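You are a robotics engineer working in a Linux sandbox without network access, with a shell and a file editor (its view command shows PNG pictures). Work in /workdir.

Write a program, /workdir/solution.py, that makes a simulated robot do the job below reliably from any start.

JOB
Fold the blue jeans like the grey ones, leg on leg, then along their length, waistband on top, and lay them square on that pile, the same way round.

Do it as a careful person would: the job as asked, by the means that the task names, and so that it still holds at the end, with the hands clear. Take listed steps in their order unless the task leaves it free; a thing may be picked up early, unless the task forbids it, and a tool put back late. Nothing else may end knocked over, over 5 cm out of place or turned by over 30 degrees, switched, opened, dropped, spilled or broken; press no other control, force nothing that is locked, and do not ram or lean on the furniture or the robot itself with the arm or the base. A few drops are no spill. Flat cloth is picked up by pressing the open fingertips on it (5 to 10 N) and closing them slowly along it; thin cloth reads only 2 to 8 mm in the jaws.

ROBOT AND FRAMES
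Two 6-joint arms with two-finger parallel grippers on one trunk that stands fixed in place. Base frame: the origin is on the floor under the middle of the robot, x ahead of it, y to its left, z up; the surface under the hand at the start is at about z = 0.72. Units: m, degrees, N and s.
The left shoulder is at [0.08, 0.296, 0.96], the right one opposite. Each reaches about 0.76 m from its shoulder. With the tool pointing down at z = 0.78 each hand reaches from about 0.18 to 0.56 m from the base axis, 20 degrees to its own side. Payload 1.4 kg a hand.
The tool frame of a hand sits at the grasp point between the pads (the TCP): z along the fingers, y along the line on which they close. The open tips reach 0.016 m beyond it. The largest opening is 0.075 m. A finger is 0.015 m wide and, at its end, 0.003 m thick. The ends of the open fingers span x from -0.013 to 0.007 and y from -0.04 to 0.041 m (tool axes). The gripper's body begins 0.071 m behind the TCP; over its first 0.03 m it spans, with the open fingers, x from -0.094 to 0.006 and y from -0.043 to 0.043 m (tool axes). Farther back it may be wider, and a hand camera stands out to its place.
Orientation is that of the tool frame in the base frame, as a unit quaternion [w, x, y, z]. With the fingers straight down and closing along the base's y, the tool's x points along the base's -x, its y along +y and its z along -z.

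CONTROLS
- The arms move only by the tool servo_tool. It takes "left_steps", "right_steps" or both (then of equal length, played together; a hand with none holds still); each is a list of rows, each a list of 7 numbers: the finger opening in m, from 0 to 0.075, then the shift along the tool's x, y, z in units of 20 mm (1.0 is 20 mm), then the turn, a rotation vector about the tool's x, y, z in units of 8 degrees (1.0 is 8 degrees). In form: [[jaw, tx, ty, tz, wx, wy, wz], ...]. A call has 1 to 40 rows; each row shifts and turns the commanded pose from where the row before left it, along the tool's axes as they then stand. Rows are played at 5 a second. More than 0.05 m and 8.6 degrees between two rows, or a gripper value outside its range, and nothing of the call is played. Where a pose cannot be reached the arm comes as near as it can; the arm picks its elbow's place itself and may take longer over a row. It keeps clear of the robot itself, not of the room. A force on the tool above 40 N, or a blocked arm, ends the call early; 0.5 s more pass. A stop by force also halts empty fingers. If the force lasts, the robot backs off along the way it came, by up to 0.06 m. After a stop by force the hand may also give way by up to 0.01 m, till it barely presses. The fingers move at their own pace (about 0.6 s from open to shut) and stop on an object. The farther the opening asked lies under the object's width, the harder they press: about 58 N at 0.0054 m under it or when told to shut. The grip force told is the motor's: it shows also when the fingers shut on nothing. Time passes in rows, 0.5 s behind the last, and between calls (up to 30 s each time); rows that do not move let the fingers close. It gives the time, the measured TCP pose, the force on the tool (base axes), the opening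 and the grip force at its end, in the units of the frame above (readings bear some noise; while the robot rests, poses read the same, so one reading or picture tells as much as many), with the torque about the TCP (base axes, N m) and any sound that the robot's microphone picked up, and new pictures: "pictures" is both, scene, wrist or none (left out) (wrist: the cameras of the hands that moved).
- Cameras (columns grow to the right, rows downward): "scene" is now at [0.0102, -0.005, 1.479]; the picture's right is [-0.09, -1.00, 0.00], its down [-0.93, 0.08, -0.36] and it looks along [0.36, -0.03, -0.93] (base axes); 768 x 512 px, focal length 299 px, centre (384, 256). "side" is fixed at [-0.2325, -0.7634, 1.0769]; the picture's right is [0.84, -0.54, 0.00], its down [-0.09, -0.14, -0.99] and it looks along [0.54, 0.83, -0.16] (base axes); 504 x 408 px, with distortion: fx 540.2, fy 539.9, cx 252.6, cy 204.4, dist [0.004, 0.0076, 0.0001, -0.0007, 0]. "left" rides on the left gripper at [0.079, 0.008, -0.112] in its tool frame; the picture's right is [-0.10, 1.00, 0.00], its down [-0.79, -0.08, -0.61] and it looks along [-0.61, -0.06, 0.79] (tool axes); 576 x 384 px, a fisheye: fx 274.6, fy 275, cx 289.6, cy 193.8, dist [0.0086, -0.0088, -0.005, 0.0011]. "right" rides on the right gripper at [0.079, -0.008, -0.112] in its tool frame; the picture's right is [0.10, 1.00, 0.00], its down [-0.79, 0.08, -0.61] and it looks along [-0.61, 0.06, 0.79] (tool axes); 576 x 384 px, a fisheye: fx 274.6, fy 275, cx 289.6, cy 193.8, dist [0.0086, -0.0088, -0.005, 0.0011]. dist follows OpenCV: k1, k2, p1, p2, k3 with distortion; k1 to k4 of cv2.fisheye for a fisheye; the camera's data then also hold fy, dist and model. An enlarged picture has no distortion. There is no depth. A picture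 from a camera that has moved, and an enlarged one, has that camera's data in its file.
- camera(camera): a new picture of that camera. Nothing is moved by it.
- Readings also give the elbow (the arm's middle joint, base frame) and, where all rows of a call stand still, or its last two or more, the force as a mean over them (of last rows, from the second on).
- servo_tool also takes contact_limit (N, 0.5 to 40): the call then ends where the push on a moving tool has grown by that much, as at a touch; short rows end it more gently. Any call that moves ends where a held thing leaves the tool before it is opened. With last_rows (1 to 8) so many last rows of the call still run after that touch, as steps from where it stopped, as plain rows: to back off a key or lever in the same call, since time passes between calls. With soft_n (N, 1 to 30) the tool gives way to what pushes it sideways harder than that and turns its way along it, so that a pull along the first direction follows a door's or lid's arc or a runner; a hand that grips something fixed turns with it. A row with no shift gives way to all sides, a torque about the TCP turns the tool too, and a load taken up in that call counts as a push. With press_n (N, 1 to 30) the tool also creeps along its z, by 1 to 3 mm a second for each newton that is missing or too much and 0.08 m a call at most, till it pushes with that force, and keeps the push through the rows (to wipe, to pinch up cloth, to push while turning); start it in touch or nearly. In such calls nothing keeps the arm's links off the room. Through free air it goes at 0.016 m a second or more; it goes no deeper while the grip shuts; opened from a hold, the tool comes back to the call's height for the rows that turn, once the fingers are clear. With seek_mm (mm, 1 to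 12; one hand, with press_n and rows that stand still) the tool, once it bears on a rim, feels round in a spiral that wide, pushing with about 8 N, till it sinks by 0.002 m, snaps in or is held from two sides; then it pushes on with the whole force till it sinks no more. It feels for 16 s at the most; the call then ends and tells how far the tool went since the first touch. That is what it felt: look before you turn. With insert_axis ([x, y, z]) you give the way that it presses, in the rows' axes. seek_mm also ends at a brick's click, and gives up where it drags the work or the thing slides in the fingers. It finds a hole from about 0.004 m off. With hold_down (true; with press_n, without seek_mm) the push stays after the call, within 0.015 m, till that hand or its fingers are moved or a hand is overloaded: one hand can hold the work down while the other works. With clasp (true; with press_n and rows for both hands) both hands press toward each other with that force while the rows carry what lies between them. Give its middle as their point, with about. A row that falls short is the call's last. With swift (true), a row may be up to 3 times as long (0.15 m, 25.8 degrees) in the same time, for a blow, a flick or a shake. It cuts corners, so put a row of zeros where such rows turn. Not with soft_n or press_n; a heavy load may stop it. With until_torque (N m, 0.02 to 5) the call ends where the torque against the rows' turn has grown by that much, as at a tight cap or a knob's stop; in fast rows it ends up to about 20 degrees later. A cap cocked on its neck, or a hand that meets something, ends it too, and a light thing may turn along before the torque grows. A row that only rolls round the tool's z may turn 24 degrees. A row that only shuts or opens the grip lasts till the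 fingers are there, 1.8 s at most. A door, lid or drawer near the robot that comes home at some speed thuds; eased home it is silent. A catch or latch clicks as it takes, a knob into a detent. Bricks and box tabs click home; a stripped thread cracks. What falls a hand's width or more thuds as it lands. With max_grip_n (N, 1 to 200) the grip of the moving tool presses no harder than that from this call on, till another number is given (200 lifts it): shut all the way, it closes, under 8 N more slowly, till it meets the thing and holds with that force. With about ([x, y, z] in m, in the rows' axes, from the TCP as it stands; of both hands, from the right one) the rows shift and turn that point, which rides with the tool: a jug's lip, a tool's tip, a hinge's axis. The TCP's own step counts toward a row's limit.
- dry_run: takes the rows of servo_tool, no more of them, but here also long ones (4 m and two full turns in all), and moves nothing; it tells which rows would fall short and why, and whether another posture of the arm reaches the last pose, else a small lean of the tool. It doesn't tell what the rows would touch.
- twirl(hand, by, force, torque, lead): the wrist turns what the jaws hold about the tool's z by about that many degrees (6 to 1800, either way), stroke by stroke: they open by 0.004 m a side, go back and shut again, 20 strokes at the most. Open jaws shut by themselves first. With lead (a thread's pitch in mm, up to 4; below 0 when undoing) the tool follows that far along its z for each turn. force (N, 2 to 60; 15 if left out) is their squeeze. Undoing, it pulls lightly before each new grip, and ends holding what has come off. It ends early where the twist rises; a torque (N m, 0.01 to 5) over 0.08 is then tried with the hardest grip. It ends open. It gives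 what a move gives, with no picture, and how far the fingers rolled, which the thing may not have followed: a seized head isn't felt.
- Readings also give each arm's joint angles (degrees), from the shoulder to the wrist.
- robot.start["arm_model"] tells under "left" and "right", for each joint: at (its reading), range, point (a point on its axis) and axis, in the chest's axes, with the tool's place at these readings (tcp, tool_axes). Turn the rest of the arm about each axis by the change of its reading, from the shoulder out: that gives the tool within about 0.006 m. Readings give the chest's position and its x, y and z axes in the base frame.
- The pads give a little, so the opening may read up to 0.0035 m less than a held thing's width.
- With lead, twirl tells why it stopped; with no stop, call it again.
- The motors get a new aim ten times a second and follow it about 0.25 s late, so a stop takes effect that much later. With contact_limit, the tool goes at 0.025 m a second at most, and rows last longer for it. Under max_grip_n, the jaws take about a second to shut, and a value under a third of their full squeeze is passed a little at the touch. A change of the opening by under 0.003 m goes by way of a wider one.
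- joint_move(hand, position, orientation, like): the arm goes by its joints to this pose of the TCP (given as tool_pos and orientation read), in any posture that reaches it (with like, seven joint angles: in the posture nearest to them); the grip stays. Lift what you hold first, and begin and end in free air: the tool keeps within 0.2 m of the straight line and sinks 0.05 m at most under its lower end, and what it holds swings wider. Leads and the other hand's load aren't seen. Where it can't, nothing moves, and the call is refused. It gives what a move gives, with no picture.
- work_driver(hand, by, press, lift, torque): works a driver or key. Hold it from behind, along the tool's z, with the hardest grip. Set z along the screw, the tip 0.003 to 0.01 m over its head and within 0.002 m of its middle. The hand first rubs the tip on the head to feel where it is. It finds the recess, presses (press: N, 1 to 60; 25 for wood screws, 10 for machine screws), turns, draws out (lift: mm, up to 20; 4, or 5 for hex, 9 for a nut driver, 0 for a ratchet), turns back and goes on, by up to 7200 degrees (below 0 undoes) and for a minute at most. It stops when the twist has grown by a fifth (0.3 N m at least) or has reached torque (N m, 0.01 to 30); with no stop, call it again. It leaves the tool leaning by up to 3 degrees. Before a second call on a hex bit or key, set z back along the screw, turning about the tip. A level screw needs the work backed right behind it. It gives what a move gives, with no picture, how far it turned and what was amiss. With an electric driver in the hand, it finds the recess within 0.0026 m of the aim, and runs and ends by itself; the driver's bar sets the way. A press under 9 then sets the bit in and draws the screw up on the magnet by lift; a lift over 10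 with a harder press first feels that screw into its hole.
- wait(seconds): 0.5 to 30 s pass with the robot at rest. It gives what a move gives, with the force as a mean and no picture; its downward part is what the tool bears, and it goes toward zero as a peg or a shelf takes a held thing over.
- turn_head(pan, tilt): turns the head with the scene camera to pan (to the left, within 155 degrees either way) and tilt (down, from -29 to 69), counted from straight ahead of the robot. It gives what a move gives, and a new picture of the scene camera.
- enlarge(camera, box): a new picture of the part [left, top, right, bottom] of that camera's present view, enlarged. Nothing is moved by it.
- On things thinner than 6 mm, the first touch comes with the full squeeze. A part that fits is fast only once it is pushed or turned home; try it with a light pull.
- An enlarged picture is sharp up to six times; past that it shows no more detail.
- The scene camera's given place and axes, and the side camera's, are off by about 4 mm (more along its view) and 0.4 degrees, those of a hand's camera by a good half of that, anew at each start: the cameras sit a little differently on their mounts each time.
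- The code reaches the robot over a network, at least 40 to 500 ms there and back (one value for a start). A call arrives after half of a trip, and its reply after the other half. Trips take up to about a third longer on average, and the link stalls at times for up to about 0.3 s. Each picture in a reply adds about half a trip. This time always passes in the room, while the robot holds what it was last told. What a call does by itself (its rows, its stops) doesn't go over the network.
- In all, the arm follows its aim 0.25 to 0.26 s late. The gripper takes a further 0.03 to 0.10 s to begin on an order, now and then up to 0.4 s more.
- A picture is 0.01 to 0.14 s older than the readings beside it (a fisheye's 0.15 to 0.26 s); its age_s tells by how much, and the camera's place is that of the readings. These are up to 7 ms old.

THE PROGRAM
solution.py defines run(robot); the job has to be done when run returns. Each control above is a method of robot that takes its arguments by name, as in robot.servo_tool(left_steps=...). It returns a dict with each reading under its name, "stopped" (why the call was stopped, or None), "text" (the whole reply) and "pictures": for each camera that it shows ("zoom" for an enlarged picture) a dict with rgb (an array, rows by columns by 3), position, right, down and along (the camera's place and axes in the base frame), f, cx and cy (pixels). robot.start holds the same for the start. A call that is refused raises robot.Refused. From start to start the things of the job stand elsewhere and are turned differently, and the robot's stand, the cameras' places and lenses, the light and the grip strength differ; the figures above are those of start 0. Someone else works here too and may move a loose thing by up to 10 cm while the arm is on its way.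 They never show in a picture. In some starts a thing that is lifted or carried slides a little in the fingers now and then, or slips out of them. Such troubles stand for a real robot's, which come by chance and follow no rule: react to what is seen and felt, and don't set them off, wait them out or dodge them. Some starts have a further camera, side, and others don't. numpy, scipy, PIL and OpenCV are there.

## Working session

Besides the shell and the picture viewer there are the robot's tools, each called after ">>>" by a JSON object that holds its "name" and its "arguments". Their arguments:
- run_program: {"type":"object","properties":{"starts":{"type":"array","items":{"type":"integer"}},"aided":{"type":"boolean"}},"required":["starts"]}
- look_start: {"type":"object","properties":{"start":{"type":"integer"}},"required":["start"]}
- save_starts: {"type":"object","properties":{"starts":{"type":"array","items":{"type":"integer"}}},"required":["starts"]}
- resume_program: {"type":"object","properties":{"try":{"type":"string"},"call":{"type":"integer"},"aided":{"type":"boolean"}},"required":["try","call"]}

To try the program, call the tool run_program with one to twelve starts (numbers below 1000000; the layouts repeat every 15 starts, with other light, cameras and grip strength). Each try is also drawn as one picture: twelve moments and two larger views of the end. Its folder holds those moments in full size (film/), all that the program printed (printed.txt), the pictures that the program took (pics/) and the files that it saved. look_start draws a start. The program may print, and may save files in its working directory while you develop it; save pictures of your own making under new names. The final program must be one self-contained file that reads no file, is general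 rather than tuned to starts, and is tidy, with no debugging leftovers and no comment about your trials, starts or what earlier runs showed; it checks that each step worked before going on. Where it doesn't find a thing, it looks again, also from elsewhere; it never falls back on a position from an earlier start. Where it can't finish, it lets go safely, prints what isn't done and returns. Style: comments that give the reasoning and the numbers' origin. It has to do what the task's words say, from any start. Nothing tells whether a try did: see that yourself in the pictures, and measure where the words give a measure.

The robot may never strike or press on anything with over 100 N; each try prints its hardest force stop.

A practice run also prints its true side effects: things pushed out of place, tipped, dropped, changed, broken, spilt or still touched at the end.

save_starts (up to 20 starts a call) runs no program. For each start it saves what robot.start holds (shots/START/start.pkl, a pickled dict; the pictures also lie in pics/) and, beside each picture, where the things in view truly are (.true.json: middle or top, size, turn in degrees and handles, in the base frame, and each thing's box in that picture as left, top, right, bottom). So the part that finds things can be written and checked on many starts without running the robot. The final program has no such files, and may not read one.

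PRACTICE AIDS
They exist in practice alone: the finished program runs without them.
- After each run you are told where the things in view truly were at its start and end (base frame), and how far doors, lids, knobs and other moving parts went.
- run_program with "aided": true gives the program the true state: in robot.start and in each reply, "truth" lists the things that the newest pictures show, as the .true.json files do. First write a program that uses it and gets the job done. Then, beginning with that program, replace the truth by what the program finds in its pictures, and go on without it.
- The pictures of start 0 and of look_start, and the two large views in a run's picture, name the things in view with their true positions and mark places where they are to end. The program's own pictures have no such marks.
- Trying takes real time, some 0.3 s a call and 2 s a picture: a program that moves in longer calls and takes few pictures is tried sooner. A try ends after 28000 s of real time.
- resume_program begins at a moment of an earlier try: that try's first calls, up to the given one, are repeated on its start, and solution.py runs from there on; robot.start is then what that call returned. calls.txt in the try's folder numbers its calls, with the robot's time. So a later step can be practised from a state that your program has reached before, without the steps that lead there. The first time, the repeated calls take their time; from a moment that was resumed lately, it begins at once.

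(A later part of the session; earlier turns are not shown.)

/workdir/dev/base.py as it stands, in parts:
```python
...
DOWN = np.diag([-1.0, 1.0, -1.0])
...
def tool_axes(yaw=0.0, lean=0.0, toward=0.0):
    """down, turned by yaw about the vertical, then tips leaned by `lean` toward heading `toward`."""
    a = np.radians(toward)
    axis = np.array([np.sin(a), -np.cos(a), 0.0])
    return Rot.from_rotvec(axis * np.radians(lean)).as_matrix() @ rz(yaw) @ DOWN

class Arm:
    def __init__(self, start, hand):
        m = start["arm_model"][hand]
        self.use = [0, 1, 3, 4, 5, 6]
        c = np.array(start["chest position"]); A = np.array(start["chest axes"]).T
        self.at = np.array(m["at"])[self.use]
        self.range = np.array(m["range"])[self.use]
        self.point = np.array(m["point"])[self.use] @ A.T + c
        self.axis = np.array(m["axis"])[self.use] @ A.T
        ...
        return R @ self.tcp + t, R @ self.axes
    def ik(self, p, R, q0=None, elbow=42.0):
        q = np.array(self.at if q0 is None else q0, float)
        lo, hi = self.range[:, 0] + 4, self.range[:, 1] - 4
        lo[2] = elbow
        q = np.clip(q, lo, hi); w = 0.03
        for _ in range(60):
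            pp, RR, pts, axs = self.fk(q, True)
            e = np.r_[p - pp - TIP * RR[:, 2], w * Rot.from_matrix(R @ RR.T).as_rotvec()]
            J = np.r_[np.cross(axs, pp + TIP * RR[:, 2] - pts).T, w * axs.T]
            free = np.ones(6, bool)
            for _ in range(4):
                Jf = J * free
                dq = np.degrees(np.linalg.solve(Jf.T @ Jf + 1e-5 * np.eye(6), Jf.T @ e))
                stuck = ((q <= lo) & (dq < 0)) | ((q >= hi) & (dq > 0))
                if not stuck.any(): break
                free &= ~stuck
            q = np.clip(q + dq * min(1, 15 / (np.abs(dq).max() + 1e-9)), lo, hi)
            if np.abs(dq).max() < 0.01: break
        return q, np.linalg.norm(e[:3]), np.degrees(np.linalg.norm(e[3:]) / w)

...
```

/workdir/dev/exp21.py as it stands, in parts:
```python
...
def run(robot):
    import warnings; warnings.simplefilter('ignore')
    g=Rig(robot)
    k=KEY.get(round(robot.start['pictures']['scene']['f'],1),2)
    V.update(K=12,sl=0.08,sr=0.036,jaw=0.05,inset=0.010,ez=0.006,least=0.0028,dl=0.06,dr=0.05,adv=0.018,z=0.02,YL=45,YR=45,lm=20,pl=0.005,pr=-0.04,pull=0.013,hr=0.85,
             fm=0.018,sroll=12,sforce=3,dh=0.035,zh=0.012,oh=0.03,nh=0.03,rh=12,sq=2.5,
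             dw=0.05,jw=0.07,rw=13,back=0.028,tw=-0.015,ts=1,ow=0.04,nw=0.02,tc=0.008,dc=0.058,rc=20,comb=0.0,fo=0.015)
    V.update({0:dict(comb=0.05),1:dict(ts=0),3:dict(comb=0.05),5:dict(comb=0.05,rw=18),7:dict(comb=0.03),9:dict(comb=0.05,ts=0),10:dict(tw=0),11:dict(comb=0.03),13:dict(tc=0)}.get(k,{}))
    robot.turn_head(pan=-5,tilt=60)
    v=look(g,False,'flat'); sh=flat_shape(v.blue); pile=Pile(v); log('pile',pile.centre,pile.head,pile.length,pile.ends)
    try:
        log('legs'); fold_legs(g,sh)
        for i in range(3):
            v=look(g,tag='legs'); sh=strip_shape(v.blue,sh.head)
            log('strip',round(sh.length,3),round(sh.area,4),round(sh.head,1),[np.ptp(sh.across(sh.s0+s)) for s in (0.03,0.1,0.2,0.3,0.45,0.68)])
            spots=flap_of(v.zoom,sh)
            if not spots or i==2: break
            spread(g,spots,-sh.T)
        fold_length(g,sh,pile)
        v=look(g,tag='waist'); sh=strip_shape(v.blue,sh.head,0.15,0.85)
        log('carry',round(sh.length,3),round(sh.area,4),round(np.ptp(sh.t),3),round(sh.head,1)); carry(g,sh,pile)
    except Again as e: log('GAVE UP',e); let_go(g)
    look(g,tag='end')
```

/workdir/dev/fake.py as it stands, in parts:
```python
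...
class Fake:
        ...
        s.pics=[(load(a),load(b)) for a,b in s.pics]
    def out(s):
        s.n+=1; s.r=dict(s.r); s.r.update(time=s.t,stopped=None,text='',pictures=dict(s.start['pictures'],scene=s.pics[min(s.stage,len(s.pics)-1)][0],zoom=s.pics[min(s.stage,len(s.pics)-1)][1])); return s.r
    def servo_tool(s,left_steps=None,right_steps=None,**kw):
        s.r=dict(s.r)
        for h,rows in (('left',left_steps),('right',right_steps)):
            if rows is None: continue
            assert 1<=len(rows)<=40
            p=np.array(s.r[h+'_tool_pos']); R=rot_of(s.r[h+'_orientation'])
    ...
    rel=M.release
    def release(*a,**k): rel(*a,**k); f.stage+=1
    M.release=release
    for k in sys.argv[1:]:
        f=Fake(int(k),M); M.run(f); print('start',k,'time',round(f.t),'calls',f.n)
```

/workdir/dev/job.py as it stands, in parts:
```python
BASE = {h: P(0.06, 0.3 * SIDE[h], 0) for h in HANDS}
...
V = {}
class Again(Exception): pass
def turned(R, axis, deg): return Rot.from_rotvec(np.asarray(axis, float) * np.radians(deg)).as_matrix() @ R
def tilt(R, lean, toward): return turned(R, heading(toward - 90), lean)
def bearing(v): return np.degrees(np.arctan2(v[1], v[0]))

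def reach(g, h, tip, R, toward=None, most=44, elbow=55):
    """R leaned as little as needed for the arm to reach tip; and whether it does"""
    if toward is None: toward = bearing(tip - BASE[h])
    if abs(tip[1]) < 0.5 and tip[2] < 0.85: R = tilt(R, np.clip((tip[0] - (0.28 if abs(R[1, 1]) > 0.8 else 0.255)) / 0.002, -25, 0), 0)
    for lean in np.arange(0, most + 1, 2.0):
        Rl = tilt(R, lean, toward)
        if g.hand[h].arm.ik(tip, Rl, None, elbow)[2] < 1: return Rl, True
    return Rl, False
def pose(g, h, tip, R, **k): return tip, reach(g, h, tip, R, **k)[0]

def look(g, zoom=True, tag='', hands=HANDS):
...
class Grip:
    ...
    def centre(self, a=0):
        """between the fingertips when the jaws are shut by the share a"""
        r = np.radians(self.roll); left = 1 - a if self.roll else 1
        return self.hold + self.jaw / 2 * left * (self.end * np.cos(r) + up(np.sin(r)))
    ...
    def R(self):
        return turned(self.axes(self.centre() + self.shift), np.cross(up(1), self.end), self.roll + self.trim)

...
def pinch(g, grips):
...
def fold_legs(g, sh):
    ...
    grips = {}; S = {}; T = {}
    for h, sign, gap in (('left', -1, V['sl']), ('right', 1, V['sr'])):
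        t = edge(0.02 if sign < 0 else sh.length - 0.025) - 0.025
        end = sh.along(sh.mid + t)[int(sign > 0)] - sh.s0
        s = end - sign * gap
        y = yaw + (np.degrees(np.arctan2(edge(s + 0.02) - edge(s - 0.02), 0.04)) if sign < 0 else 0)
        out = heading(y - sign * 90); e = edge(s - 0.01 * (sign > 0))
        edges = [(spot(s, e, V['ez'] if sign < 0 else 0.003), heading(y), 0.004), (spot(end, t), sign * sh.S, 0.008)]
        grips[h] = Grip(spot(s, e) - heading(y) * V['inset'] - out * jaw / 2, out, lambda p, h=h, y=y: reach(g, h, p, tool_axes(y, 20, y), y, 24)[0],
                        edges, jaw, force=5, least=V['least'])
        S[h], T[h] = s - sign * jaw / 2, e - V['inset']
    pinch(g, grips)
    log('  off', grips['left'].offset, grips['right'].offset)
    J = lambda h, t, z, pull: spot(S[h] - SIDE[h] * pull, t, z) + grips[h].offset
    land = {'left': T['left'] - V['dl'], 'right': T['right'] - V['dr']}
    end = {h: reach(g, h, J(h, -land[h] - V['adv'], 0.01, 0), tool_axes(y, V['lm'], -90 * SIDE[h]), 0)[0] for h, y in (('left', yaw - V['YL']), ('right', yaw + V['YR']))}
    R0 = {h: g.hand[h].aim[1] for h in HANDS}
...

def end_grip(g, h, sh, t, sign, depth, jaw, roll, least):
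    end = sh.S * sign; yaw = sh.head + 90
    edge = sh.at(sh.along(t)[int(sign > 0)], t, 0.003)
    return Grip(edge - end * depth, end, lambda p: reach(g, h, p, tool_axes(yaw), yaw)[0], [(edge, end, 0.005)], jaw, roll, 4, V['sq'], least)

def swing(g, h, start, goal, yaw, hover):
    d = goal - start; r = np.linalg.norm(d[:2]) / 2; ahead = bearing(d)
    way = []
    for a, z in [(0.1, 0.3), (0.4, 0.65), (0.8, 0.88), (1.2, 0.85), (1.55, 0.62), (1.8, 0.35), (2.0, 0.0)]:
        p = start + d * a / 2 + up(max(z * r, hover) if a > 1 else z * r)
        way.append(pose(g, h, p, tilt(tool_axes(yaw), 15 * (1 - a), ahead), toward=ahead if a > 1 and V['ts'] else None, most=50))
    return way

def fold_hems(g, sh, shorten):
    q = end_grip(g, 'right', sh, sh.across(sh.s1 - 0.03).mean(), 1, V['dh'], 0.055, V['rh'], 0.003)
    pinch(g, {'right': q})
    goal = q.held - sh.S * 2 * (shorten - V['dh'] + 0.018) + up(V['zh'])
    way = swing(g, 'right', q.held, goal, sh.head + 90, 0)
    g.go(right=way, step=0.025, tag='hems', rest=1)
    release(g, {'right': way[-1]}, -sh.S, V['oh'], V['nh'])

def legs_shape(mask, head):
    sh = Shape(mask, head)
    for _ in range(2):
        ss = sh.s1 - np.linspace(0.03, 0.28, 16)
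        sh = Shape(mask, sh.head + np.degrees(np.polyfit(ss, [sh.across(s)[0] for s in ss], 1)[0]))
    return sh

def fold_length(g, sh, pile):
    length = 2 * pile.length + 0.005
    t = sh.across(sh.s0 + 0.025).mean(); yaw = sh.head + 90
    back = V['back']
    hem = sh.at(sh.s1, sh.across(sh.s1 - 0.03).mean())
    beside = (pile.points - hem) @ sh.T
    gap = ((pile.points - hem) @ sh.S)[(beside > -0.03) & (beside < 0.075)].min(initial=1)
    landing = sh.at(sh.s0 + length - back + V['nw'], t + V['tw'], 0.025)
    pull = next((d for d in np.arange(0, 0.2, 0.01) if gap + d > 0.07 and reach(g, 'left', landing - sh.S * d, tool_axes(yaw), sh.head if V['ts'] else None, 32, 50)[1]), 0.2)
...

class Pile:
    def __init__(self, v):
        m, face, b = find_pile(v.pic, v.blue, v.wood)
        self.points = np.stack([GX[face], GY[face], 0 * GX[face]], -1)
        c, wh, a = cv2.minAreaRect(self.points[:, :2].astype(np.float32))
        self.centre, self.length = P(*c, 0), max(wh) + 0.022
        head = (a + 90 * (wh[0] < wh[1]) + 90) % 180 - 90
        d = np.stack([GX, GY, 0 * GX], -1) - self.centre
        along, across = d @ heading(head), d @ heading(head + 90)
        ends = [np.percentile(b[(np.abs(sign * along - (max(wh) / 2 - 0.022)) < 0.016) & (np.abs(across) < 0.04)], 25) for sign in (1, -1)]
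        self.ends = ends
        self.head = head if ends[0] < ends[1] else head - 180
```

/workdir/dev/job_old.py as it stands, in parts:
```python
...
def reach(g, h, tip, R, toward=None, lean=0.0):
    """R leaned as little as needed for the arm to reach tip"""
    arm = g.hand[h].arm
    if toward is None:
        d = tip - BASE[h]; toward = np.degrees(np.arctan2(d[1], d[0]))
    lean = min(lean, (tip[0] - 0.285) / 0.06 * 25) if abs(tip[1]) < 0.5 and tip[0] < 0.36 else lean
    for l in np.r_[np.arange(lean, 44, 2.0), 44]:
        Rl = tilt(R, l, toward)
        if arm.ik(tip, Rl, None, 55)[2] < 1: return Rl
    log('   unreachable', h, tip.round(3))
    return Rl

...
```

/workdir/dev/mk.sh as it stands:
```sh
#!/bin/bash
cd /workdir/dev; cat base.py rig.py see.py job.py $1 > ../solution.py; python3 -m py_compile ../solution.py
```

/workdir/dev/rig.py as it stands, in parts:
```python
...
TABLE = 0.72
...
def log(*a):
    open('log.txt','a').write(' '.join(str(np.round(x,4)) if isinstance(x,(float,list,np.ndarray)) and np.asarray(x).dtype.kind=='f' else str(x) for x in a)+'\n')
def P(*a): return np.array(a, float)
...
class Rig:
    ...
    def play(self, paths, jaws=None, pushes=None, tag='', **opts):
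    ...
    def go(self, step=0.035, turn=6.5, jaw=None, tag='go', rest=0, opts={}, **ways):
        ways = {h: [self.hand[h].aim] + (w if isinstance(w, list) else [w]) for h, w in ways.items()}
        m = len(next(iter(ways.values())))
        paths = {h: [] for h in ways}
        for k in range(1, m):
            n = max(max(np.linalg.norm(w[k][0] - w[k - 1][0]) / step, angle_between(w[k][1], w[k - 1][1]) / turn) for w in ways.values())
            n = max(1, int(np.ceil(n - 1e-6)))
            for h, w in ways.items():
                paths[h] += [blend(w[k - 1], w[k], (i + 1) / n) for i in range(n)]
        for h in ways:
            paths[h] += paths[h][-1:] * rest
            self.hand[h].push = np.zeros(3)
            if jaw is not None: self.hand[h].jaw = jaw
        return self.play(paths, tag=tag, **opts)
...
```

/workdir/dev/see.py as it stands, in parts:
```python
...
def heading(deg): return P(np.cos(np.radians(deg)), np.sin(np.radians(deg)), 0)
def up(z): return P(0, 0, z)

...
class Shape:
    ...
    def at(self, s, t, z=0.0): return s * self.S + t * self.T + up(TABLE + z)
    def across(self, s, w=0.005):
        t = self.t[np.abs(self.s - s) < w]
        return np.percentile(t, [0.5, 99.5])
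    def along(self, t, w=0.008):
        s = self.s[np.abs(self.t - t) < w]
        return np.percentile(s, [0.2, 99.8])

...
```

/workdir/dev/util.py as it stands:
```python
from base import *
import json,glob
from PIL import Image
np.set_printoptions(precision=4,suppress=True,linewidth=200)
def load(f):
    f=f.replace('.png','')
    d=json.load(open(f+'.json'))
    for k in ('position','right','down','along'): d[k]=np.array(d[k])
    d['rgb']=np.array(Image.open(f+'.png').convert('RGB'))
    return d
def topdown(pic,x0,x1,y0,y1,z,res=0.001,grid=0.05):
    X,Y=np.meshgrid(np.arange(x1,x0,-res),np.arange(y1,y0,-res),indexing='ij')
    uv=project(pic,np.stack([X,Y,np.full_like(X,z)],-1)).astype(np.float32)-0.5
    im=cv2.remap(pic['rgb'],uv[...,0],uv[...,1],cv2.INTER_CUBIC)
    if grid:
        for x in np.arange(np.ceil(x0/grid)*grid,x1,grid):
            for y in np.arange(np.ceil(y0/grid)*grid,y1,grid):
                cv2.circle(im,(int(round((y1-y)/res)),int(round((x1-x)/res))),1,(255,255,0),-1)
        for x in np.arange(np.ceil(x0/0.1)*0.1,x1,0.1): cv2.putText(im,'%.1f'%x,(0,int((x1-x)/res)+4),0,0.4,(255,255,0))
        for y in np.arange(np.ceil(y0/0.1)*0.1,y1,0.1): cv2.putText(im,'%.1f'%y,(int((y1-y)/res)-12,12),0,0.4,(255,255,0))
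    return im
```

View /workdir/pics/m.png

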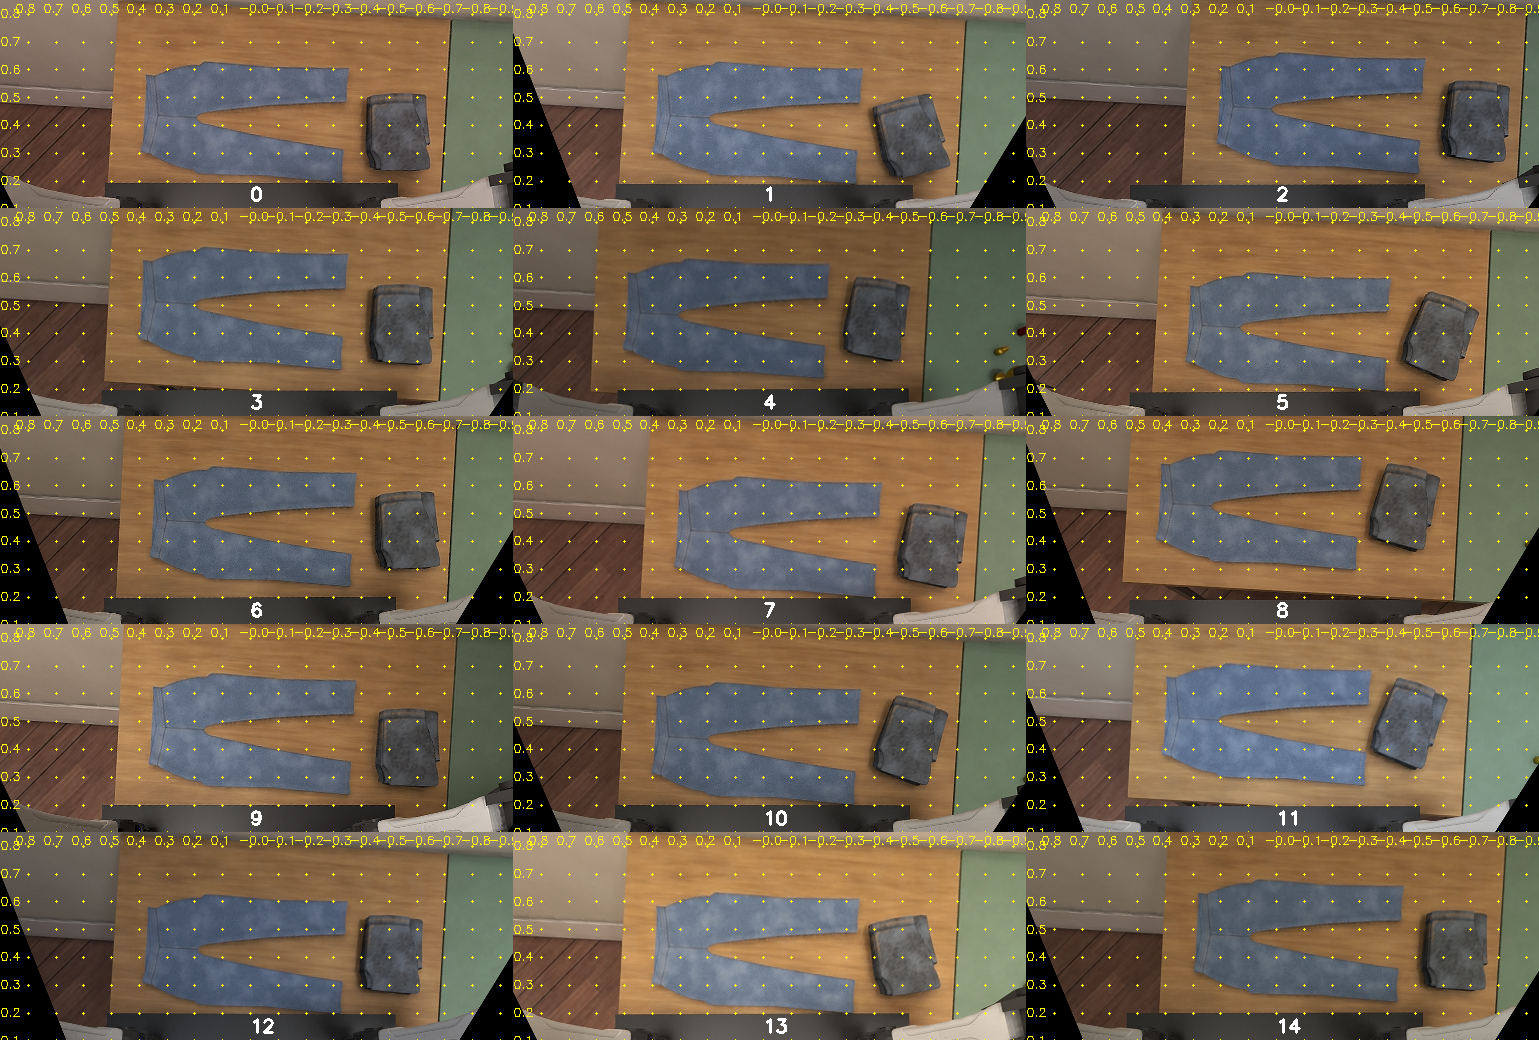

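```bash
cd /workdir/dev; python3 - <<'E'
b=open('base.py').read()
b=b.replace('''    def ik(self, p, R, q0=None, elbow=42.0):
        q = np.array(self.at if q0 is None else q0, float)
        lo, hi = self.range[:, 0] + 4, self.range[:, 1] - 4
        lo[2] = elbow
''','''    def azimuth(self, p):
        return bearing(p - self.point[0])
    def ik(self, p, R, q0=None, elbow=42.0):
        lo, hi = self.range[:, 0] + 4, self.range[:, 1] - 4
        lo[2] = elbow
        if q0 is None:
            az = self.azimuth(p)
            q0 = [az * self.axis[0, 2], 30, 90, 50, 90, (split(R, az)[0] - az) * -self.axis[0, 2]]
            lo[5], hi[5] = -270, 270
        q = np.array(q0, float)
''')
b=b.replace('''class Arm:''','''def bearing(v): return np.degrees(np.arctan2(v[1], v[0]))

def split(R, near):
    """yaw (the one within half a turn of near) and lean (a rotation vector) of the tool"""
    axis = np.cross([0, 0, -1.0], R[:, 2]); size = np.linalg.norm(axis)
    lean = axis * np.arctan2(size, -R[2, 2]) / max(size, 1e-9)
    yaw = bearing((Rot.from_rotvec(-lean).as_matrix() @ R @ DOWN)[:, 0])
    return near + (yaw - near + 180) % 360 - 180, lean

class Arm:''')
open('base.py','w').write(b)
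r=open('rig.py').read()
a=r.index("        for k in range(1, m):"); e=r.index("        for h in ways:\n            paths[h] += paths[h][-1:]")
r=r[:a]+'''        ways = {h: [(p, *split(R, self.hand[h].arm.azimuth(p))) for p, R in w] for h, w in ways.items()}
        for k in range(1, m):
            change = {h: [b - a for a, b in zip(w[k - 1], w[k])] for h, w in ways.items()}
            n = max(max(np.linalg.norm(shift) / step, np.hypot(yaw, np.degrees(np.linalg.norm(lean))) / turn) for shift, yaw, lean in change.values())
            n = max(1, int(np.ceil(n - 1e-6)))
            for h, w in ways.items():
                for i in range(1, n + 1):
                    p, yaw, lean = (a + d * i / n for a, d in zip(w[k - 1], change[h]))
                    paths[h].append((p, Rot.from_rotvec(lean).as_matrix() @ tool_axes(yaw)))
'''+r[e:]
open('rig.py','w').write(r)
s=open('see.py').read()
s=s.replace('''        t = self.t[np.abs(self.s - s) < w]''','''        away = np.abs(self.s - s); t = self.t[away < away.min() + w]''').replace('''        s = self.s[np.abs(self.t - t) < w]''','''        away = np.abs(self.t - t); s = self.s[away < away.min() + w]''')
open('see.py','w').write(s)
s=open('job.py').read()
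s=s.replace("def bearing(v): return np.degrees(np.arctan2(v[1], v[0]))\n","")
a=s.index("    for lean in np.arange(0, most + 1, 2.0):"); e=s.index("def pose(")
s=s[:a]+'''    arm = g.hand[h].arm
    for lean in np.arange(0, most + 1, 2.0):
        Rl = tilt(R, lean, toward)
        q, _, bent = arm.ik(tip, Rl, None, elbow)
        if bent < 1: break
    over = q[5] - np.clip(q[5], arm.range[5, 0] + 4, arm.range[5, 1] - 4)
    return turned(Rl, Rl[:, 2], over * -arm.axis[0, 2]), abs(over) + 90 * (bent >= 1)
'''+s[e:]
s=s.replace('''        return turned(self.axes(self.centre() + self.shift), np.cross(up(1), self.end), self.roll + self.trim)''','''        return self.axes(self.centre() + self.shift, lambda R: turned(R, np.cross(up(1), self.end), self.roll + self.trim))''')
s=s.replace("lambda p, h=h, y=y: reach(g, h, p, tool_axes(y, 20, y), y, 24)[0],","lambda p, rolled, h=h, y=y: rolled(reach(g, h, p, tool_axes(y, 20, y), y, 24)[0]),")
s=s.replace("def end_grip(g, h, sh, t, sign, depth, jaw, roll, least):","def end_grip(g, h, sh, t, sign, depth, jaw, roll, least, R=None):")
s=s.replace("lambda p: reach(g, h, p, tool_axes(yaw), yaw)[0],","lambda p, rolled: reach(g, h, p, rolled(tool_axes(yaw) if R is None else R), yaw if R is None else None)[0],")
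a=s.index("def fold_length("); e=s.index("class Pile")
s=s[:a]+'''def canted(yaw, cant): return tool_axes(yaw, cant, yaw + 180)

def carry_plan(g, end, head, pile):
    """(degrees that the wrist falls short, half turn of the hand or none)"""
    S = heading(head); plans = []
    for flip in (0, 180):
        take = reach(g, 'right', end - S * 0.04 + up(0.01), turned(canted(head + 90 + flip, V['cant']), heading(head + 90), V['rc']), most=24)[1]
        lay = reach(g, 'right', pile.centre - heading(pile.head) * pile.length / 2 + up(0.98), canted(pile.head + 90 + flip, V['cant']), pile.head, elbow=42)[1]
        plans.append((max(take, lay), flip))
    return min(plans)

def fold_length(g, sh, pile):
    length = 2 * pile.length + 0.005
    t = sh.across(sh.s0 + 0.025).mean(); back = V['back']
    near_edge = lambda sh: np.median([sh.across(s)[0] for s in sh.s1 - np.linspace(0.03, 0.28, 9)])
    side = t - near_edge(sh) + V['tw']
    q = end_grip(g, 'left', sh, t, -1, V['dw'], V['jw'], V['rw'], 0.004)
    pinch(g, {'left': q})
    pulled = 0; legs = sh
    def pull(d):
        p = q.held - sh.S * (pulled + d + 0.01) + up(0.02)
        g.go(left=pose(g, 'left', p, q.last, toward=sh.head + 180, most=50), step=0.02, tag='pull', rest=1)
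        return pulled + d, legs_shape(look(g, hands=['right'], tag='pulled').blue, legs.head)
    hem = sh.at(sh.s1, sh.across(sh.s1 - 0.03).mean())
    beside = (pile.points - hem) @ sh.T
    gap = ((pile.points - hem) @ sh.S)[(beside > -0.03) & (beside < 0.075)].min(initial=1)
    log('  gap %.3f' % gap)
    if gap < 0.065: pulled, legs = pull(0.08 - gap)
    for attempt in range(4):
        extra = legs.s1 - sh.at(sh.s0 - pulled, t) @ legs.S - length
        log('  extra %.3f head %.1f' % (extra, legs.head))
        if extra < 0.07: break
        if attempt == 3: raise Again('hems')
        fold_hems(g, legs, sh.length - length)
        legs = legs_shape(look(g, hands=['right'], tag='hems').blue, legs.head)
    def landing(legs):
        near = near_edge(legs)
        return legs.at(legs.along(near + 0.09)[1] - back, near + side, 0.025)
    goal = landing(legs); yaw = legs.head + 90; plans = []
    for d in np.arange(0, 0.36 - pulled, 0.025):
        p = goal - legs.S * d
        if reach(g, 'left', p + legs.S * V['nw'], tool_axes(yaw), legs.head, 26, 50)[1]: continue
        plans.append((max(carry_plan(g, p + legs.S * back - legs.T * 0.025 - up(0.025), legs.head, pile)[0], V['short']), d))
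        if plans[-1][0] <= V['short']: break
    d = min(plans)[1] if plans else 0.36 - pulled
    log('  pull %.3f' % d, str(np.round(plans, 2).tolist()))
    if d: pulled, legs = pull(d)
    goal = landing(legs); yaw = legs.head + 90
    log('  side %.3f' % side, 'goal', goal, 'head %.1f' % legs.head)
    way = swing(g, 'left', g.hand['left'].aim[0] - up(0.02), goal, yaw, 0.02)
    goal = pose(g, 'left', goal, tilt(tool_axes(yaw), V['lw'], legs.head), toward=legs.head, most=50)
    g.go(left=way + [goal], step=0.025, tag='waist', rest=2, opts=dict(pictures='both'))
    release(g, {'left': goal}, legs.S, V['ow'], V['nw'])

def carry(g, sh, pile):
    near, far = np.median([sh.across(s) for s in sh.s0 + sh.length * np.linspace(0.15, 0.6, 9)], axis=0)
    middle = (near + far) / 2; t = middle - V['tc']
    depth = V['dc']; size = sh.along(t)[1] - sh.s0; hang = size - depth
    short, flip = carry_plan(g, sh.at(sh.s0 + size, t), sh.head, pile)
    yaw = sh.head + 90 + flip
    log('  near far', near, far, 'end', sh.across(sh.s1 - 0.03), 't', t, 'short', short, 'flip', flip)
    q = end_grip(g, 'right', sh, t, 1, depth, 0.075, V['rc'], 0.007, canted(yaw, V['cant']))
    pinch(g, {'right': q})
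    p0 = q.held; cant = np.degrees(np.arcsin(q.last[2, 0])); arm = g.hand['right'].arm
    log('  cant', cant, 'q', g.last['right_joint angles'])
    held = lambda p, yaw, lean: pose(g, 'right', p, tilt(canted(yaw, cant), lean, yaw + 90 + flip), toward=None if V['rad'] else min((yaw + 90, yaw - 90), key=lambda a: -heading(a) @ (p - BASE['right'])), elbow=45)
    way = [held(p0 - sh.S * a * hang + up(z), yaw, 15) for a, z in [(0.05, 0.04), (0.2, 0.55 * hang), (0.25, hang), (0.1, hang + 0.05)]]
    g.go(right=way, step=0.022, tag='lift', opts=dict(pictures='both'))
    D = heading(pile.head); top = 0.054; comb = V['comb']
    final = pile.centre + D * (size / 2 - depth + V['fo']) - heading(pile.head + 90) * V['tc'] + up(TABLE + top)
    steps = [(1.0, 1.15), (0.98, 0.97 - comb * 2), (0.7, 0.85), (0.42, 0.62), (0.18, 0.33), (0, 0)]
    down = [held(final - D * a * (hang + comb) + up(z * hang + 0.012), pile.head + 90 + flip, 0) for a, z in steps]
    polar = lambda p, R: P(np.linalg.norm((p - BASE['right'])[:2]), arm.azimuth(p), p[2], split(R, arm.azimuth(p))[0])
    a, b = polar(*way[-1]), polar(*down[0]); over = []
    for u in np.linspace(0, 1, 7)[1:-1]:
        r, az, z, y = a + (b - a) * u
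        over.append(held(BASE['right'] + heading(az) * min(r, 0.36 + (a[0] - 0.36) * (1 - u) ** 3) + up(z + (b[2] - z) * u), y, 15 * (1 - u)))
    g.go(right=over + down[:1], step=0.022, turn=6, tag='over', rest=5, opts=dict(pictures='both'))
    g.go(right=down[1:], step=0.02, tag='laid', rest=1, opts=dict(pictures='both'))
    p, R = down[-1]
    g.play({'right': [(p + D * a + up(z), R) for a, z in [(0.005, 0), (0.012, 0), (0.02, 0), (0.028, 0.002), (0.032, 0.01), (0.034, 0.035), (0.034, 0.07), (0.034, 0.10)]]}, {'right': [0.015, 0.03, 0.045, 0.06, 0.075, 0.075, 0.075, 0.075]})

'''+s[e:]
s=s.replace("toward=ahead if a > 1 and V['ts'] else None, most=50","toward=ahead if a > 1 and h == 'left' else None, most=50")
open('job.py','w').write(s)
x=open('exp21.py').read()
x=x.replace("ts=1,","lw=-5,cant=12,short=5,rad=0,")
a=x.index("    V.update({0:"); e=x.index("    robot.turn_head")
x=x[:a]+"    V.update({0:dict(comb=0.04),3:dict(comb=0.04),5:dict(comb=0.04,rw=18),7:dict(comb=0.04,lw=10),9:dict(cant=0),10:dict(tw=0),11:dict(comb=0.04),13:dict(tc=0,lw=10),14:dict(cant=20)}.get(k,{}))\n"+x[e:]
open('exp21.py','w').write(x)
f=open('fake.py').read()
f=f.replace("    def out(s):\n","""    def out(s):
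        if s.r['left_gripper_width']<0.012 and s.stage in (1,2) and s.r['left_tool_pos'][2]<0.77:
            p=np.array(s.r['left_tool_pos'])*[1,1,0]
            if s.p0 is None: s.p0=p
            s.d=p-s.p0
        mv=lambda p: dict(p,position=p['position']+s.d)
""").replace("s.t=0;","s.t=0; s.p0=None; s.d=np.zeros(3);").replace("scene=s.pics[min(s.stage,len(s.pics)-1)][0],zoom=s.pics[min(s.stage,len(s.pics)-1)][1]","scene=mv(s.pics[min(s.stage,len(s.pics)-1)][0]),zoom=mv(s.pics[min(s.stage,len(s.pics)-1)][1])")
f=f.replace("def release(*a,**k): rel(*a,**k); f.stage+=1","def release(*a,**k):\n        d=f.keep if f.stage==2 else f.d; rel(*a,**k); f.stage+=1; f.d=d\n    sw=M.swing\n    def swing(*a,**k): f.keep=f.d; return sw(*a,**k)\n    M.swing=swing")
open('fake.py','w').write(f)
E
./mk.sh exp21.py; rm -f log.txt; time python3 fake.py 0 1 2 3 4 5 7 8 9 13 14; grep -v 'settle\|^  w \|^down\|^tight\|^adv\|off \|flap\|^strip\|^legs\|^hems\|extra' log.txt | sed 's/ F \[.*//' | cut -c1-190
```

```text
start 0 time 134 calls 52
start 1 time 127 calls 51
start 2 time 137 calls 52
start 3 time 135 calls 52
start 4 time 125 calls 49
start 5 time 156 calls 61
start 7 time 175 calls 68
start 8 time 166 calls 68
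start 9 time 138 calls 54
start 13 time 133 calls 52
start 14 time 131 calls 54
pile [ 0.359 -0.507  0.   ] 0.0 0.264 [-0.2067 -0.04  ]
  gap 0.086
  pull 0.175 [[13.65, 0.0], [13.65, 0.02], [13.65, 0.05], [13.06, 0.08], [10.27, 0.1], [7.82, 0.12], [5.67, 0.15], [5.0, 0.18]]
pull   t=72.2 L [0.371 0.531 0.739] err [-6.  2. -5.] [-0.  1. -1.]
  side 0.110 goal [0.3437 0.0802 0.745 ] head -89.6
waist  t=79.3 L [0.347 0.079 0.749] err [ 3. -1.  4.] [-1. -1. -1.]
carry 0.29 0.0515 0.193 -93.9
  near far 0.2229 0.4084 end [0.219  0.4053] t 0.3076 short 0.0 flip 180
  cant 11.2281 q [36.1 24.2  0.  85.8 69.8 89.7 35.2]
lift   t=106.7 R [0.317 0.115 1.013] err [ 0. -3. 14.] [ 1. -0.  1.]
over   t=121.5 R [ 0.193 -0.506  1.049] err [1. 9. 4.] [-5. -1. -7.]
laid   t=127.2 R [ 0.466 -0.515  0.779] err [ 8.  0. -7.] [-0. -1. -1.]
pile [ 0.341  -0.5066  0.    ] 14.3227 0.2765 [-0.1658  0.0127]
  gap 0.090
  pull 0.000 [[42.77, 0.0], [42.77, 0.02], [42.77, 0.05], [42.77, 0.08], [42.77, 0.1], [42.77, 0.12], [42.77, 0.15], [42.77, 0.18], [42.77, 0.2], [42.77, 0.22], [42.77, 0.25], [42.77, 0.28],
  side 0.119 goal [ 0.3133 -0.1245  0.745 ] head -90.9
waist  t=79.0 L [ 0.31  -0.127  0.733] err [ -3.  -2. -12.] [0. 0. 1.]
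carry 0.277 0.0586 0.225 -91.2
  near far 0.1969 0.4121 end [0.1947 0.4153] t 0.2965 short 42.7687 flip 0
  cant 11.2222 q [36.9 25.8  0.  83.5 70.4 89.4 36. ]
lift   t=103.2 R [ 0.295 -0.092  1.003] err [-0. -4. 10.] [ 0. -1.  1.]
over   t=113.8 R [ 0.224 -0.545  1.04 ] err [ 1. -0.  2.] [-1. -1.  1.]
laid   t=118.7 R [ 0.445 -0.492  0.783] err [ 9. -2. -3.] [-1. -0.  1.]
pile [ 0.3995 -0.6912  0.    ] -7.6961 0.2635 [-0.0994  0.0701]
  gap 0.094
  pull 0.350 [[22.04, 0.15], [22.04, 0.18], [22.04, 0.2], [22.04, 0.22], [19.56, 0.25], [16.47, 0.28], [13.72, 0.3], [11.28, 0.32], [9.1, 0.35]]
pull   t=74.2 L [0.387 0.528 0.738] err [-6.  2. -5.] [-0.  1. -1.]
  side 0.143 goal [0.3694 0.0619 0.745 ] head -90.1
waist  t=81.9 L [0.373 0.061 0.751] err [ 3. -1.  6.] [-1. -1. -1.]
carry 0.285 0.0607 0.242 -98.6
  near far 0.2156 0.4327 end [0.2164 0.392 ] t 0.3161 short 0.0 flip 180
  cant 11.22 q [ 12.1   7.8   0.  100.3  71.7  89.5  11.7]
lift   t=109.3 R [0.344 0.165 1.003] err [-2. -8.  4.] [-1.  1.  1.]
over   t=124.7 R [ 0.232 -0.678  1.044] err [-0. -1. -3.] [-2. -2. -6.]
laid   t=130.0 R [ 0.501 -0.714  0.779] err [ 4. -2. -7.] [-2. -2. -3.]
pile [ 0.413 -0.519  0.   ] 0.0 0.268 [-0.1762  0.0106]
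  gap 0.106
  pull 0.250 [[8.8, 0.0], [8.8, 0.02], [8.8, 0.05], [8.8, 0.08], [8.8, 0.1], [8.8, 0.12], [8.8, 0.15], [8.8, 0.18], [7.74, 0.2], [6.11, 0.22], [5.0, 0.25]]
pull   t=73.2 L [0.427 0.616 0.737] err [-7.  2. -6.] [-0.  2. -1.]
  side 0.136 goal [0.4057 0.1574 0.745 ] head -90.7
waist  t=80.3 L [0.409 0.157 0.75 ] err [ 3. -0.  5.] [-1. -1. -1.]
carry 0.273 0.0593 0.251 -96.8
  near far 0.2493 0.4721 end [0.2534 0.4937] t 0.3527 short 0.0 flip 180
  cant 11.2113 q [31.8 16.6  0.  86.5 76.8 89.1 30.9]
lift   t=107.3 R [0.373 0.165 0.995] err [-3. -7.  4.] [-1.  1.  1.]
over   t=122.3 R [ 0.249 -0.522  1.041] err [-1.  5.  4.] [ 0. -1. -2.]
laid   t=127.8 R [ 0.516 -0.526  0.779] err [ 8.  1. -7.] [ 0. -1. -1.]
pile [ 0.4357 -0.3877  0.    ] -10.008 0.2616 [-0.146   0.0389]
  gap 0.075
  pull 0.000 [[5.0, 0.0]]
  side 0.105 goal [0.3797 0.0078 0.745 ] head -90.8
waist  t=78.4 L [0.384 0.006 0.751] err [ 4. -1.  6.] [-1. -1. -1.]
carry 0.27 0.0508 0.21 -92.3
  near far 0.2721 0.4603 end [0.2718 0.4799] t 0.3582 short 0.0 flip 0
  cant 11.2363 q [47.1 22.7  0.  88.1 69.3 90.2 46.1]
lift   t=102.4 R [0.354 0.036 0.995] err [-6. -6.  7.] [0. 1. 1.]
over   t=112.2 R [ 0.305 -0.375  1.033] err [-10.  -0.  -0.] [0. 0. 1.]
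laid   t=117.1 R [ 0.533 -0.414  0.779] err [ 7. -2. -7.] [ 0. -1.  1.]
pile [ 0.3759 -0.562   0.    ] -22.1094 0.2593 [-0.2393 -0.0691]
  gap 0.065
  pull 0.000 [[5.0, 0.0]]
  side 0.111 goal [ 0.3488 -0.172   0.745 ] head -90.0
waist  t=108.8 L [ 0.346 -0.175  0.738] err [-3. -3. -7.] [0. 1. 1.]
carry 0.299 0.0518 0.184 -95.8
  near far 0.2584 0.437 end [0.258  0.4205] t 0.3397 short 0.0 flip 0
  cant 11.2175 q [29.4 12.9  0.  87.4 79.6 89.5 28.9]
lift   t=133.0 R [ 0.318 -0.149  1.018] err [-9. -2.  5.] [ 1. -0.  0.]
over   t=142.6 R [ 0.204 -0.498  1.06 ] err [-7.  6. -2.] [1. 0. 1.]
laid   t=148.1 R [ 0.473 -0.609  0.78 ] err [ 2.  0. -6.] [-1.  0. -1.]
pile [ 0.3716 -0.5815  0.    ] -10.3048 0.2626 [-0.2339 -0.0609]
  gap 0.088
  pull 0.225 [[8.4, 0.02], [8.4, 0.05], [8.4, 0.08], [8.4, 0.1], [8.4, 0.12], [8.4, 0.15], [8.08, 0.18], [5.81, 0.2], [5.0, 0.22]]
pull   t=109.6 L [0.389 0.495 0.739] err [-5.  2. -5.] [-0.  1. -1.]
  side 0.097 goal [0.3541 0.0517 0.745 ] head -92.7
waist  t=117.1 L [0.357 0.051 0.75 ] err [ 3. -1.  5.] [-1. -1. -1.]
carry 0.268 0.0503 0.194 -93.5
  near far 0.2534 0.4411 end [0.2506 0.439 ] t 0.3392 short 3.8837 flip 180
  cant 8.9483 q [29.1 12.4  0.  95.1 72.4 89.4 28.4]
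lift   t=147.7 R [0.346 0.092 0.998] err [ 0. -2. 15.] [ 1. -0.  0.]
over   t=162.7 R [ 0.209 -0.553  1.03 ] err [-5.  8.  3.] [ 1.  1. -2.]
laid   t=168.2 R [ 0.466 -0.605  0.778] err [ 7.  0. -8.] [ 0. -1. -1.]
pile [ 0.5042 -0.4399  0.    ] -15.9454 0.2585 [-0.2439 -0.0661]
  gap 0.055
pull   t=80.0 L [0.448 0.418 0.738] err [-5.  2. -5.] [-0.  1. -1.]
  pull 0.000 [[5.0, 0.0]]
  side 0.100 goal [ 0.4163 -0.0256  0.745 ] head -88.0
waist  t=115.7 L [ 0.414 -0.028  0.733] err [ -3.  -2. -12.] [0. 0. 1.]
carry 0.271 0.0562 0.239 -91.3
  near far 0.3185 0.53 end [0.3209 0.5549] t 0.4162 short 0.0 flip 0
  cant 11.0878 q [34.4 21.7  0.  89.5 68.5 89.2 33.7]
lift   t=143.1 R [ 0.413 -0.006  1.001] err [-4. -4. 11.] [ 1. -1.  0.]
   !! ik miss right [ 0.4194 -0.0376  0.9949] 0.0086 [22. 45. 42. 84. 55. 10.]
   !! ik miss right [ 0.4209 -0.0551  0.9977] 0.0144 [22. 44. 42. 84. 59.  6.]
   !! ik miss right [ 0.4224 -0.0726  1.0005] 0.0221 [22. 42. 42. 84. 66. 10.]
   !! ik miss right [ 0.424  -0.09    1.0033] 0.0285 [21. 41. 42. 84. 69.  8.]
   !! ik miss right [ 0.4247 -0.1089  1.0061] 0.0338 [24. 38. 42. 84. 83.  8.]
   !! ik miss right [ 0.4255 -0.1278  1.0089] 0.0393 [25. 37. 42. 84. 91.  5.]
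   !! ik miss right [ 0.4262 -0.1467  1.0118] 0.045 [26. 36. 42. 84. 98.  4.]
   !! ik miss right [ 0.427  -0.1656  1.0146] 0.0507 [ 26.  36.  42.  84. 105.   3.]
   !! ik miss right [ 0.427  -0.1826  1.0168] 0.056 [ 24.  36.  42.  84. 105.   2.]
   !! ik miss right [ 0.427  -0.2166  1.0212] 0.0645 [ 19.  35.  42.  84. 105.   0.]
over   t=153.5 R [ 0.377 -0.414  1.037] err [-8.  0.  2.] [1. 1. 1.]
laid   t=158.4 R [ 0.592 -0.479  0.775] err [ -0.  -5. -11.] [-1.  0.  0.]
pile [ 0.388 -0.541  0.   ] 0.0 0.262 [-0.2065 -0.0264]
  gap 0.100
  pull 0.350 [[21.0, 0.0], [21.0, 0.02], [21.0, 0.05], [21.0, 0.08], [21.0, 0.1], [21.0, 0.12], [21.0, 0.15], [18.32, 0.18], [15.84, 0.2], [13.59, 0.22], [11.55, 0.25], [9.69, 0.28], [8.0, 0
pull   t=77.8 L [0.394 0.686 0.737] err [-7.  1. -7.] [-1.  2. -1.]
  side 0.105 goal [0.3828 0.2229 0.745 ] head -86.9
waist  t=84.9 L [0.376 0.225 0.734] err [ -7.   3. -11.] [-0.  1. -1.]
carry 0.3 0.053 0.204 -97.1
  near far 0.2329 0.4256 end [0.2437 0.4296] t 0.3213 short 0.0 flip 180
  cant -0.0 q [42.5 12.9  0.  89.5 77.3 89.1 41.6]
lift   t=111.5 R [0.356 0.25  1.008] err [ 0. -3. 18.] [ 1. -1.  1.]
over   t=126.3 R [ 0.26  -0.544  1.038] err [-6.  5.  2.] [ 0.  1. -1.]
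laid   t=131.4 R [ 0.489 -0.551  0.778] err [ 6. -2. -8.] [-1. -0. -1.]
pile [ 0.3868 -0.4827  0.    ] 9.2726 0.2674 [-0.2317 -0.0688]
  gap 0.076
  pull 0.125 [[18.23, 0.0], [14.19, 0.02], [10.77, 0.05], [7.84, 0.08], [5.33, 0.1], [5.0, 0.12]]
pull   t=71.4 L [0.375 0.486 0.739] err [-5.  2. -4.] [-0.  1. -1.]
  side 0.095 goal [0.3308 0.0256 0.745 ] head -92.8
waist  t=78.9 L [0.334 0.025 0.751] err [ 3. -1.  6.] [-1. -1. -1.]
carry 0.282 0.0506 0.192 -95.7
  near far 0.2272 0.4105 end [0.2284 0.4095] t 0.3189 short 2.5511 flip 180
  cant 9.7622 q [34.3 21.3  0.  90.  68.7 89.2 33.4]
lift   t=106.5 R [0.325 0.047 1.009] err [-0. -2. 14.] [ 1. -0.  1.]
over   t=120.9 R [ 0.261 -0.495  1.047] err [-2.  8.  5.] [ 1. -0. -2.]
laid   t=126.4 R [ 0.491 -0.466  0.779] err [ 8.  1. -7.] [ 0. -1. -1.]
   !! ik miss right [ 0.4698 -0.4586  0.902 ] 0.0084 [-26.  53.  42.  84.  85.  30.]
pile [ 0.4079 -0.6151  0.    ] -3.0128 0.2657 [-0.2343 -0.052 ]
  gap 0.092
  pull 0.100 [[17.59, 0.1], [17.59, 0.12], [17.59, 0.15], [17.59, 0.18], [17.59, 0.2], [17.59, 0.22], [17.59, 0.25], [17.59, 0.28], [17.59, 0.3], [17.59, 0.32], [17.59, 0.35]]
pull   t=75.2 L [0.411 0.365 0.739] err [-4.  4. -5.] [ 0.  1. -1.]
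  side 0.119 goal [ 0.4038 -0.0934  0.745 ] head -88.8
waist  t=82.1 L [ 0.403 -0.097  0.735] err [ -1.  -4. -10.] [-0.  0.  1.]
carry 0.293 0.055 0.204 -97.8
  near far 0.2839 0.48 end [0.2859 0.4816] t 0.3739 short 17.5859 flip 0
  cant 18.6741 q [28.5 11.4  0.  94.7 73.9 89.2 28.1]
lift   t=106.5 R [ 0.366 -0.039  1.015] err [-7. -4.  7.] [1. 0. 0.]
over   t=117.3 R [ 0.279 -0.619  1.062] err [ 3. -3.  5.] [-1. -1.  1.]
laid   t=122.6 R [ 0.518 -0.63   0.781] err [ 7. -1. -5.] [-1. -0.  1.]
real	0m22.728s
user	0m21.866s
sys	0m0.959s
```

```bash
cd /workdir/dev; cat > kin2.py <<'E'
from util import *
import pickle
for f in ('base','rig','see','job'): exec(open(f+'.py').read())
st=pickle.load(open('/workdir/shots/0/start.pkl','rb')); arm=Arm(st,'right')
T={0:(.358,-.507,-88),1:(.349,-.503,-76),2:(.398,-.686,-96),3:(.408,-.523,-92),5:(.375,-.574,-112),6:(.413,-.549,-87),7:(.364,-.58,-100),8:(.506,-.446,-105),13:(.382,-.49,-81),14:(.394,-.619,-93)}
def need(p,R,toward):
    for l in range(-30,60,2):
        if arm.ik(p,tilt(R,l,toward),None,42)[2]<1: return l
for k,(x,y,t) in T.items():
    D=heading(t+90); out=[]
    for z in (0.97,1.0,1.03):
        p=P(x,y,z)-D*0.13
        out.append([need(p,canted(t,c),t+90) for c in (0,10)]+[need(p,tool_axes(t),arm.azimuth(p))])
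    print(k,out)
E
python3 kin2.py
```

```text
0 [[-12, 2, -6], [0, 16, 0], [12, 36, 8]]
1 [[-14, 10, -6], [0, None, 0], [26, None, 8]]
2 [[12, 30, 8], [20, 40, 12], [28, 50, 16]]
3 [[-6, 2, -4], [2, 12, 2], [10, 22, 8]]
5 [[-6, -2, -6], [0, 6, 0], [8, 14, 6]]
6 [[-4, 10, -2], [6, 20, 4], [16, 32, 10]]
7 [[-6, 4, -4], [2, 14, 2], [12, 24, 8]]
8 [[-4, -2, -4], [2, 2, 2], [8, 8, 8]]
13 [[-10, 4, -6], [0, 20, 0], [14, 44, 8]]
14 [[2, 18, 2], [10, 28, 6], [20, 40, 12]]
```

```bash
cd /workdir/dev; python3 - <<'E'
s=open('job.py').read()
s=s.replace("canted(pile.head + 90 + flip, V['cant']), pile.head, elbow=42)","tool_axes(pile.head + 90 + flip), pile.head, elbow=42)")
s=s.replace("turned(canted(head + 90 + flip, V['cant']),","turned(canted(head + 90 + flip, V['cant'] * flip / 180),").replace("canted(yaw, V['cant']))","canted(yaw, V['cant'] * flip / 180))")
a=s.index("    held = lambda p, yaw, lean"); e=s.index("    g.go(right=way, step=0.022, tag='lift'")
s=s[:a]+'''    held = lambda p, yaw, lean, toward=None: pose(g, 'right', p, tilt(tool_axes(yaw), lean, yaw + 90 + flip), toward=toward, elbow=43)
    way = [held(p0 - sh.S * a * hang + up(z), yaw, 15, sh.head + 180 if flip else None) for a, z in [(0.05, 0.04), (0.2, 0.55 * hang), (0.25, hang), (0.1, hang + 0.05)]]
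'''+s[e:]
s=s.replace("pile.head + 90 + flip, 0) for a, z in steps]","pile.head + 90 + flip, 0, pile.head) for a, z in steps]")
s=s.replace("p = q.held - sh.S * (pulled + d + 0.01) + up(0.02)","p = q.held - sh.S * (pulled + d + 0.01) + sh.T * (d > 0.1) * d * V['ob'] + up(0.02)")
open('job.py','w').write(s)
x=open('exp21.py').read()
x=x.replace("cant=12,short=5,rad=0,","cant=0,short=8,ob=0.14,").replace("9:dict(cant=0)","9:dict(ob=0.25)").replace("14:dict(cant=20)","14:dict(cant=10),1:dict(ob=0)")
open('exp21.py','w').write(x)
E
./mk.sh exp21.py; rm -f log.txt; python3 fake.py 0 1 2 3 5 7 8 9 13 14; grep  'ik miss\|^  pull\|short\|^over\|^lift\|GAVE' log.txt | sed 's/ F \[.*//;s/\[\[.*\], \[/[/;s/near far.* t //' | cut -c1-110
```

```text
start 0 time 131 calls 52
start 1 time 133 calls 54
start 2 time 135 calls 52
start 3 time 132 calls 52
start 5 time 153 calls 60
start 7 time 172 calls 68
start 8 time 162 calls 67
start 9 time 138 calls 55
start 13 time 130 calls 52
start 14 time 137 calls 54
  pull 0.200 [8.0, 0.2]]
  0.3346 short 5.0608 flip 180
lift   t=106.7 R [0.344 0.139 1.014] err [-1. -3. 16.] [ 1. -0.  1.]
over   t=118.9 R [ 0.191 -0.506  1.046] err [-1.  9.  1.] [ 1. -1. -2.]
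  pull 0.150 [8.0, 0.15]]
  0.2935 short 7.2623 flip 180
lift   t=108.9 R [0.296 0.075 1.006] err [ 0. -3. 14.] [ 1. -0.  0.]
over   t=121.1 R [ 0.222 -0.54   1.031] err [-1.  5. -7.] [ 2. -0. -2.]
  pull 0.350 [14.57, 0.35]]
  0.3642 short 2.123 flip 180
lift   t=109.5 R [0.394 0.169 1.017] err [ 0. -3. 17.] [ 2. -1.  1.]
over   t=122.1 R [ 0.232 -0.677  1.043] err [-0. -0. -3.] [ 2. -1. -1.]
  pull 0.275 [8.0, 0.28]]
  0.3947 short 4.7867 flip 180
lift   t=107.7 R [0.42  0.192 1.   ] err [-2. -5.  9.] [ 0. -0.  1.]
over   t=120.1 R [ 0.246 -0.518  1.039] err [-4.  9.  3.] [ 1. -0. -1.]
  pull 0.000 [[8.0, 0.0]]
  0.3397 short 0.0 flip 0
lift   t=133.0 R [ 0.324 -0.148  1.025] err [-3. -2. 11.] [ 1. -1.  1.]
over   t=139.1 R [ 0.206 -0.496  1.06 ] err [-6.  8. -2.] [ 0. -0.  1.]
  pull 0.250 [8.0, 0.25]]
  0.374 short 11.3684 flip 180
lift   t=147.9 R [0.381 0.113 0.999] err [-1. -3. 16.] [ 2. -1.  0.]
over   t=159.9 R [ 0.211 -0.552  1.031] err [-3.  9.  3.] [ 0. -1. -1.]
  pull 0.000 [[8.0, 0.0]]
  0.4162 short 0.0 flip 0
lift   t=143.1 R [ 0.409 -0.009  0.995] err [-7. -6.  6.] [-0.  1.  1.]
over   t=149.2 R [ 0.374 -0.416  1.037] err [-11.  -2.   3.] [-1.  1.  1.]
  pull 0.300 [8.0, 0.3]]
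  0.4082 short 5.4604 flip 180
lift   t=114.2 R [0.437 0.201 1.007] err [-0. -3. 19.] [ 2. -1.  1.]
over   t=126.6 R [ 0.262 -0.54   1.038] err [-4.  9.  4.] [ 1. -1. -1.]
  pull 0.150 [8.0, 0.15]]
  0.3388 short 9.2565 flip 180
lift   t=106.5 R [0.347 0.069 1.01 ] err [-0. -3. 15.] [ 1. -1.  0.]
over   t=118.1 R [ 0.259 -0.494  1.045] err [-4.  9.  3.] [ 1. -0. -1.]
  pull 0.350 [8.0, 0.35]]
  0.3905 short 0.0032 flip 180
lift   t=112.3 R [0.422 0.2   1.027] err [-1. -3. 18.] [ 1. -1.  1.]
over   t=124.9 R [ 0.276 -0.617  1.054] err [ 0. -1. -3.] [ 2. -0. -1.]
```

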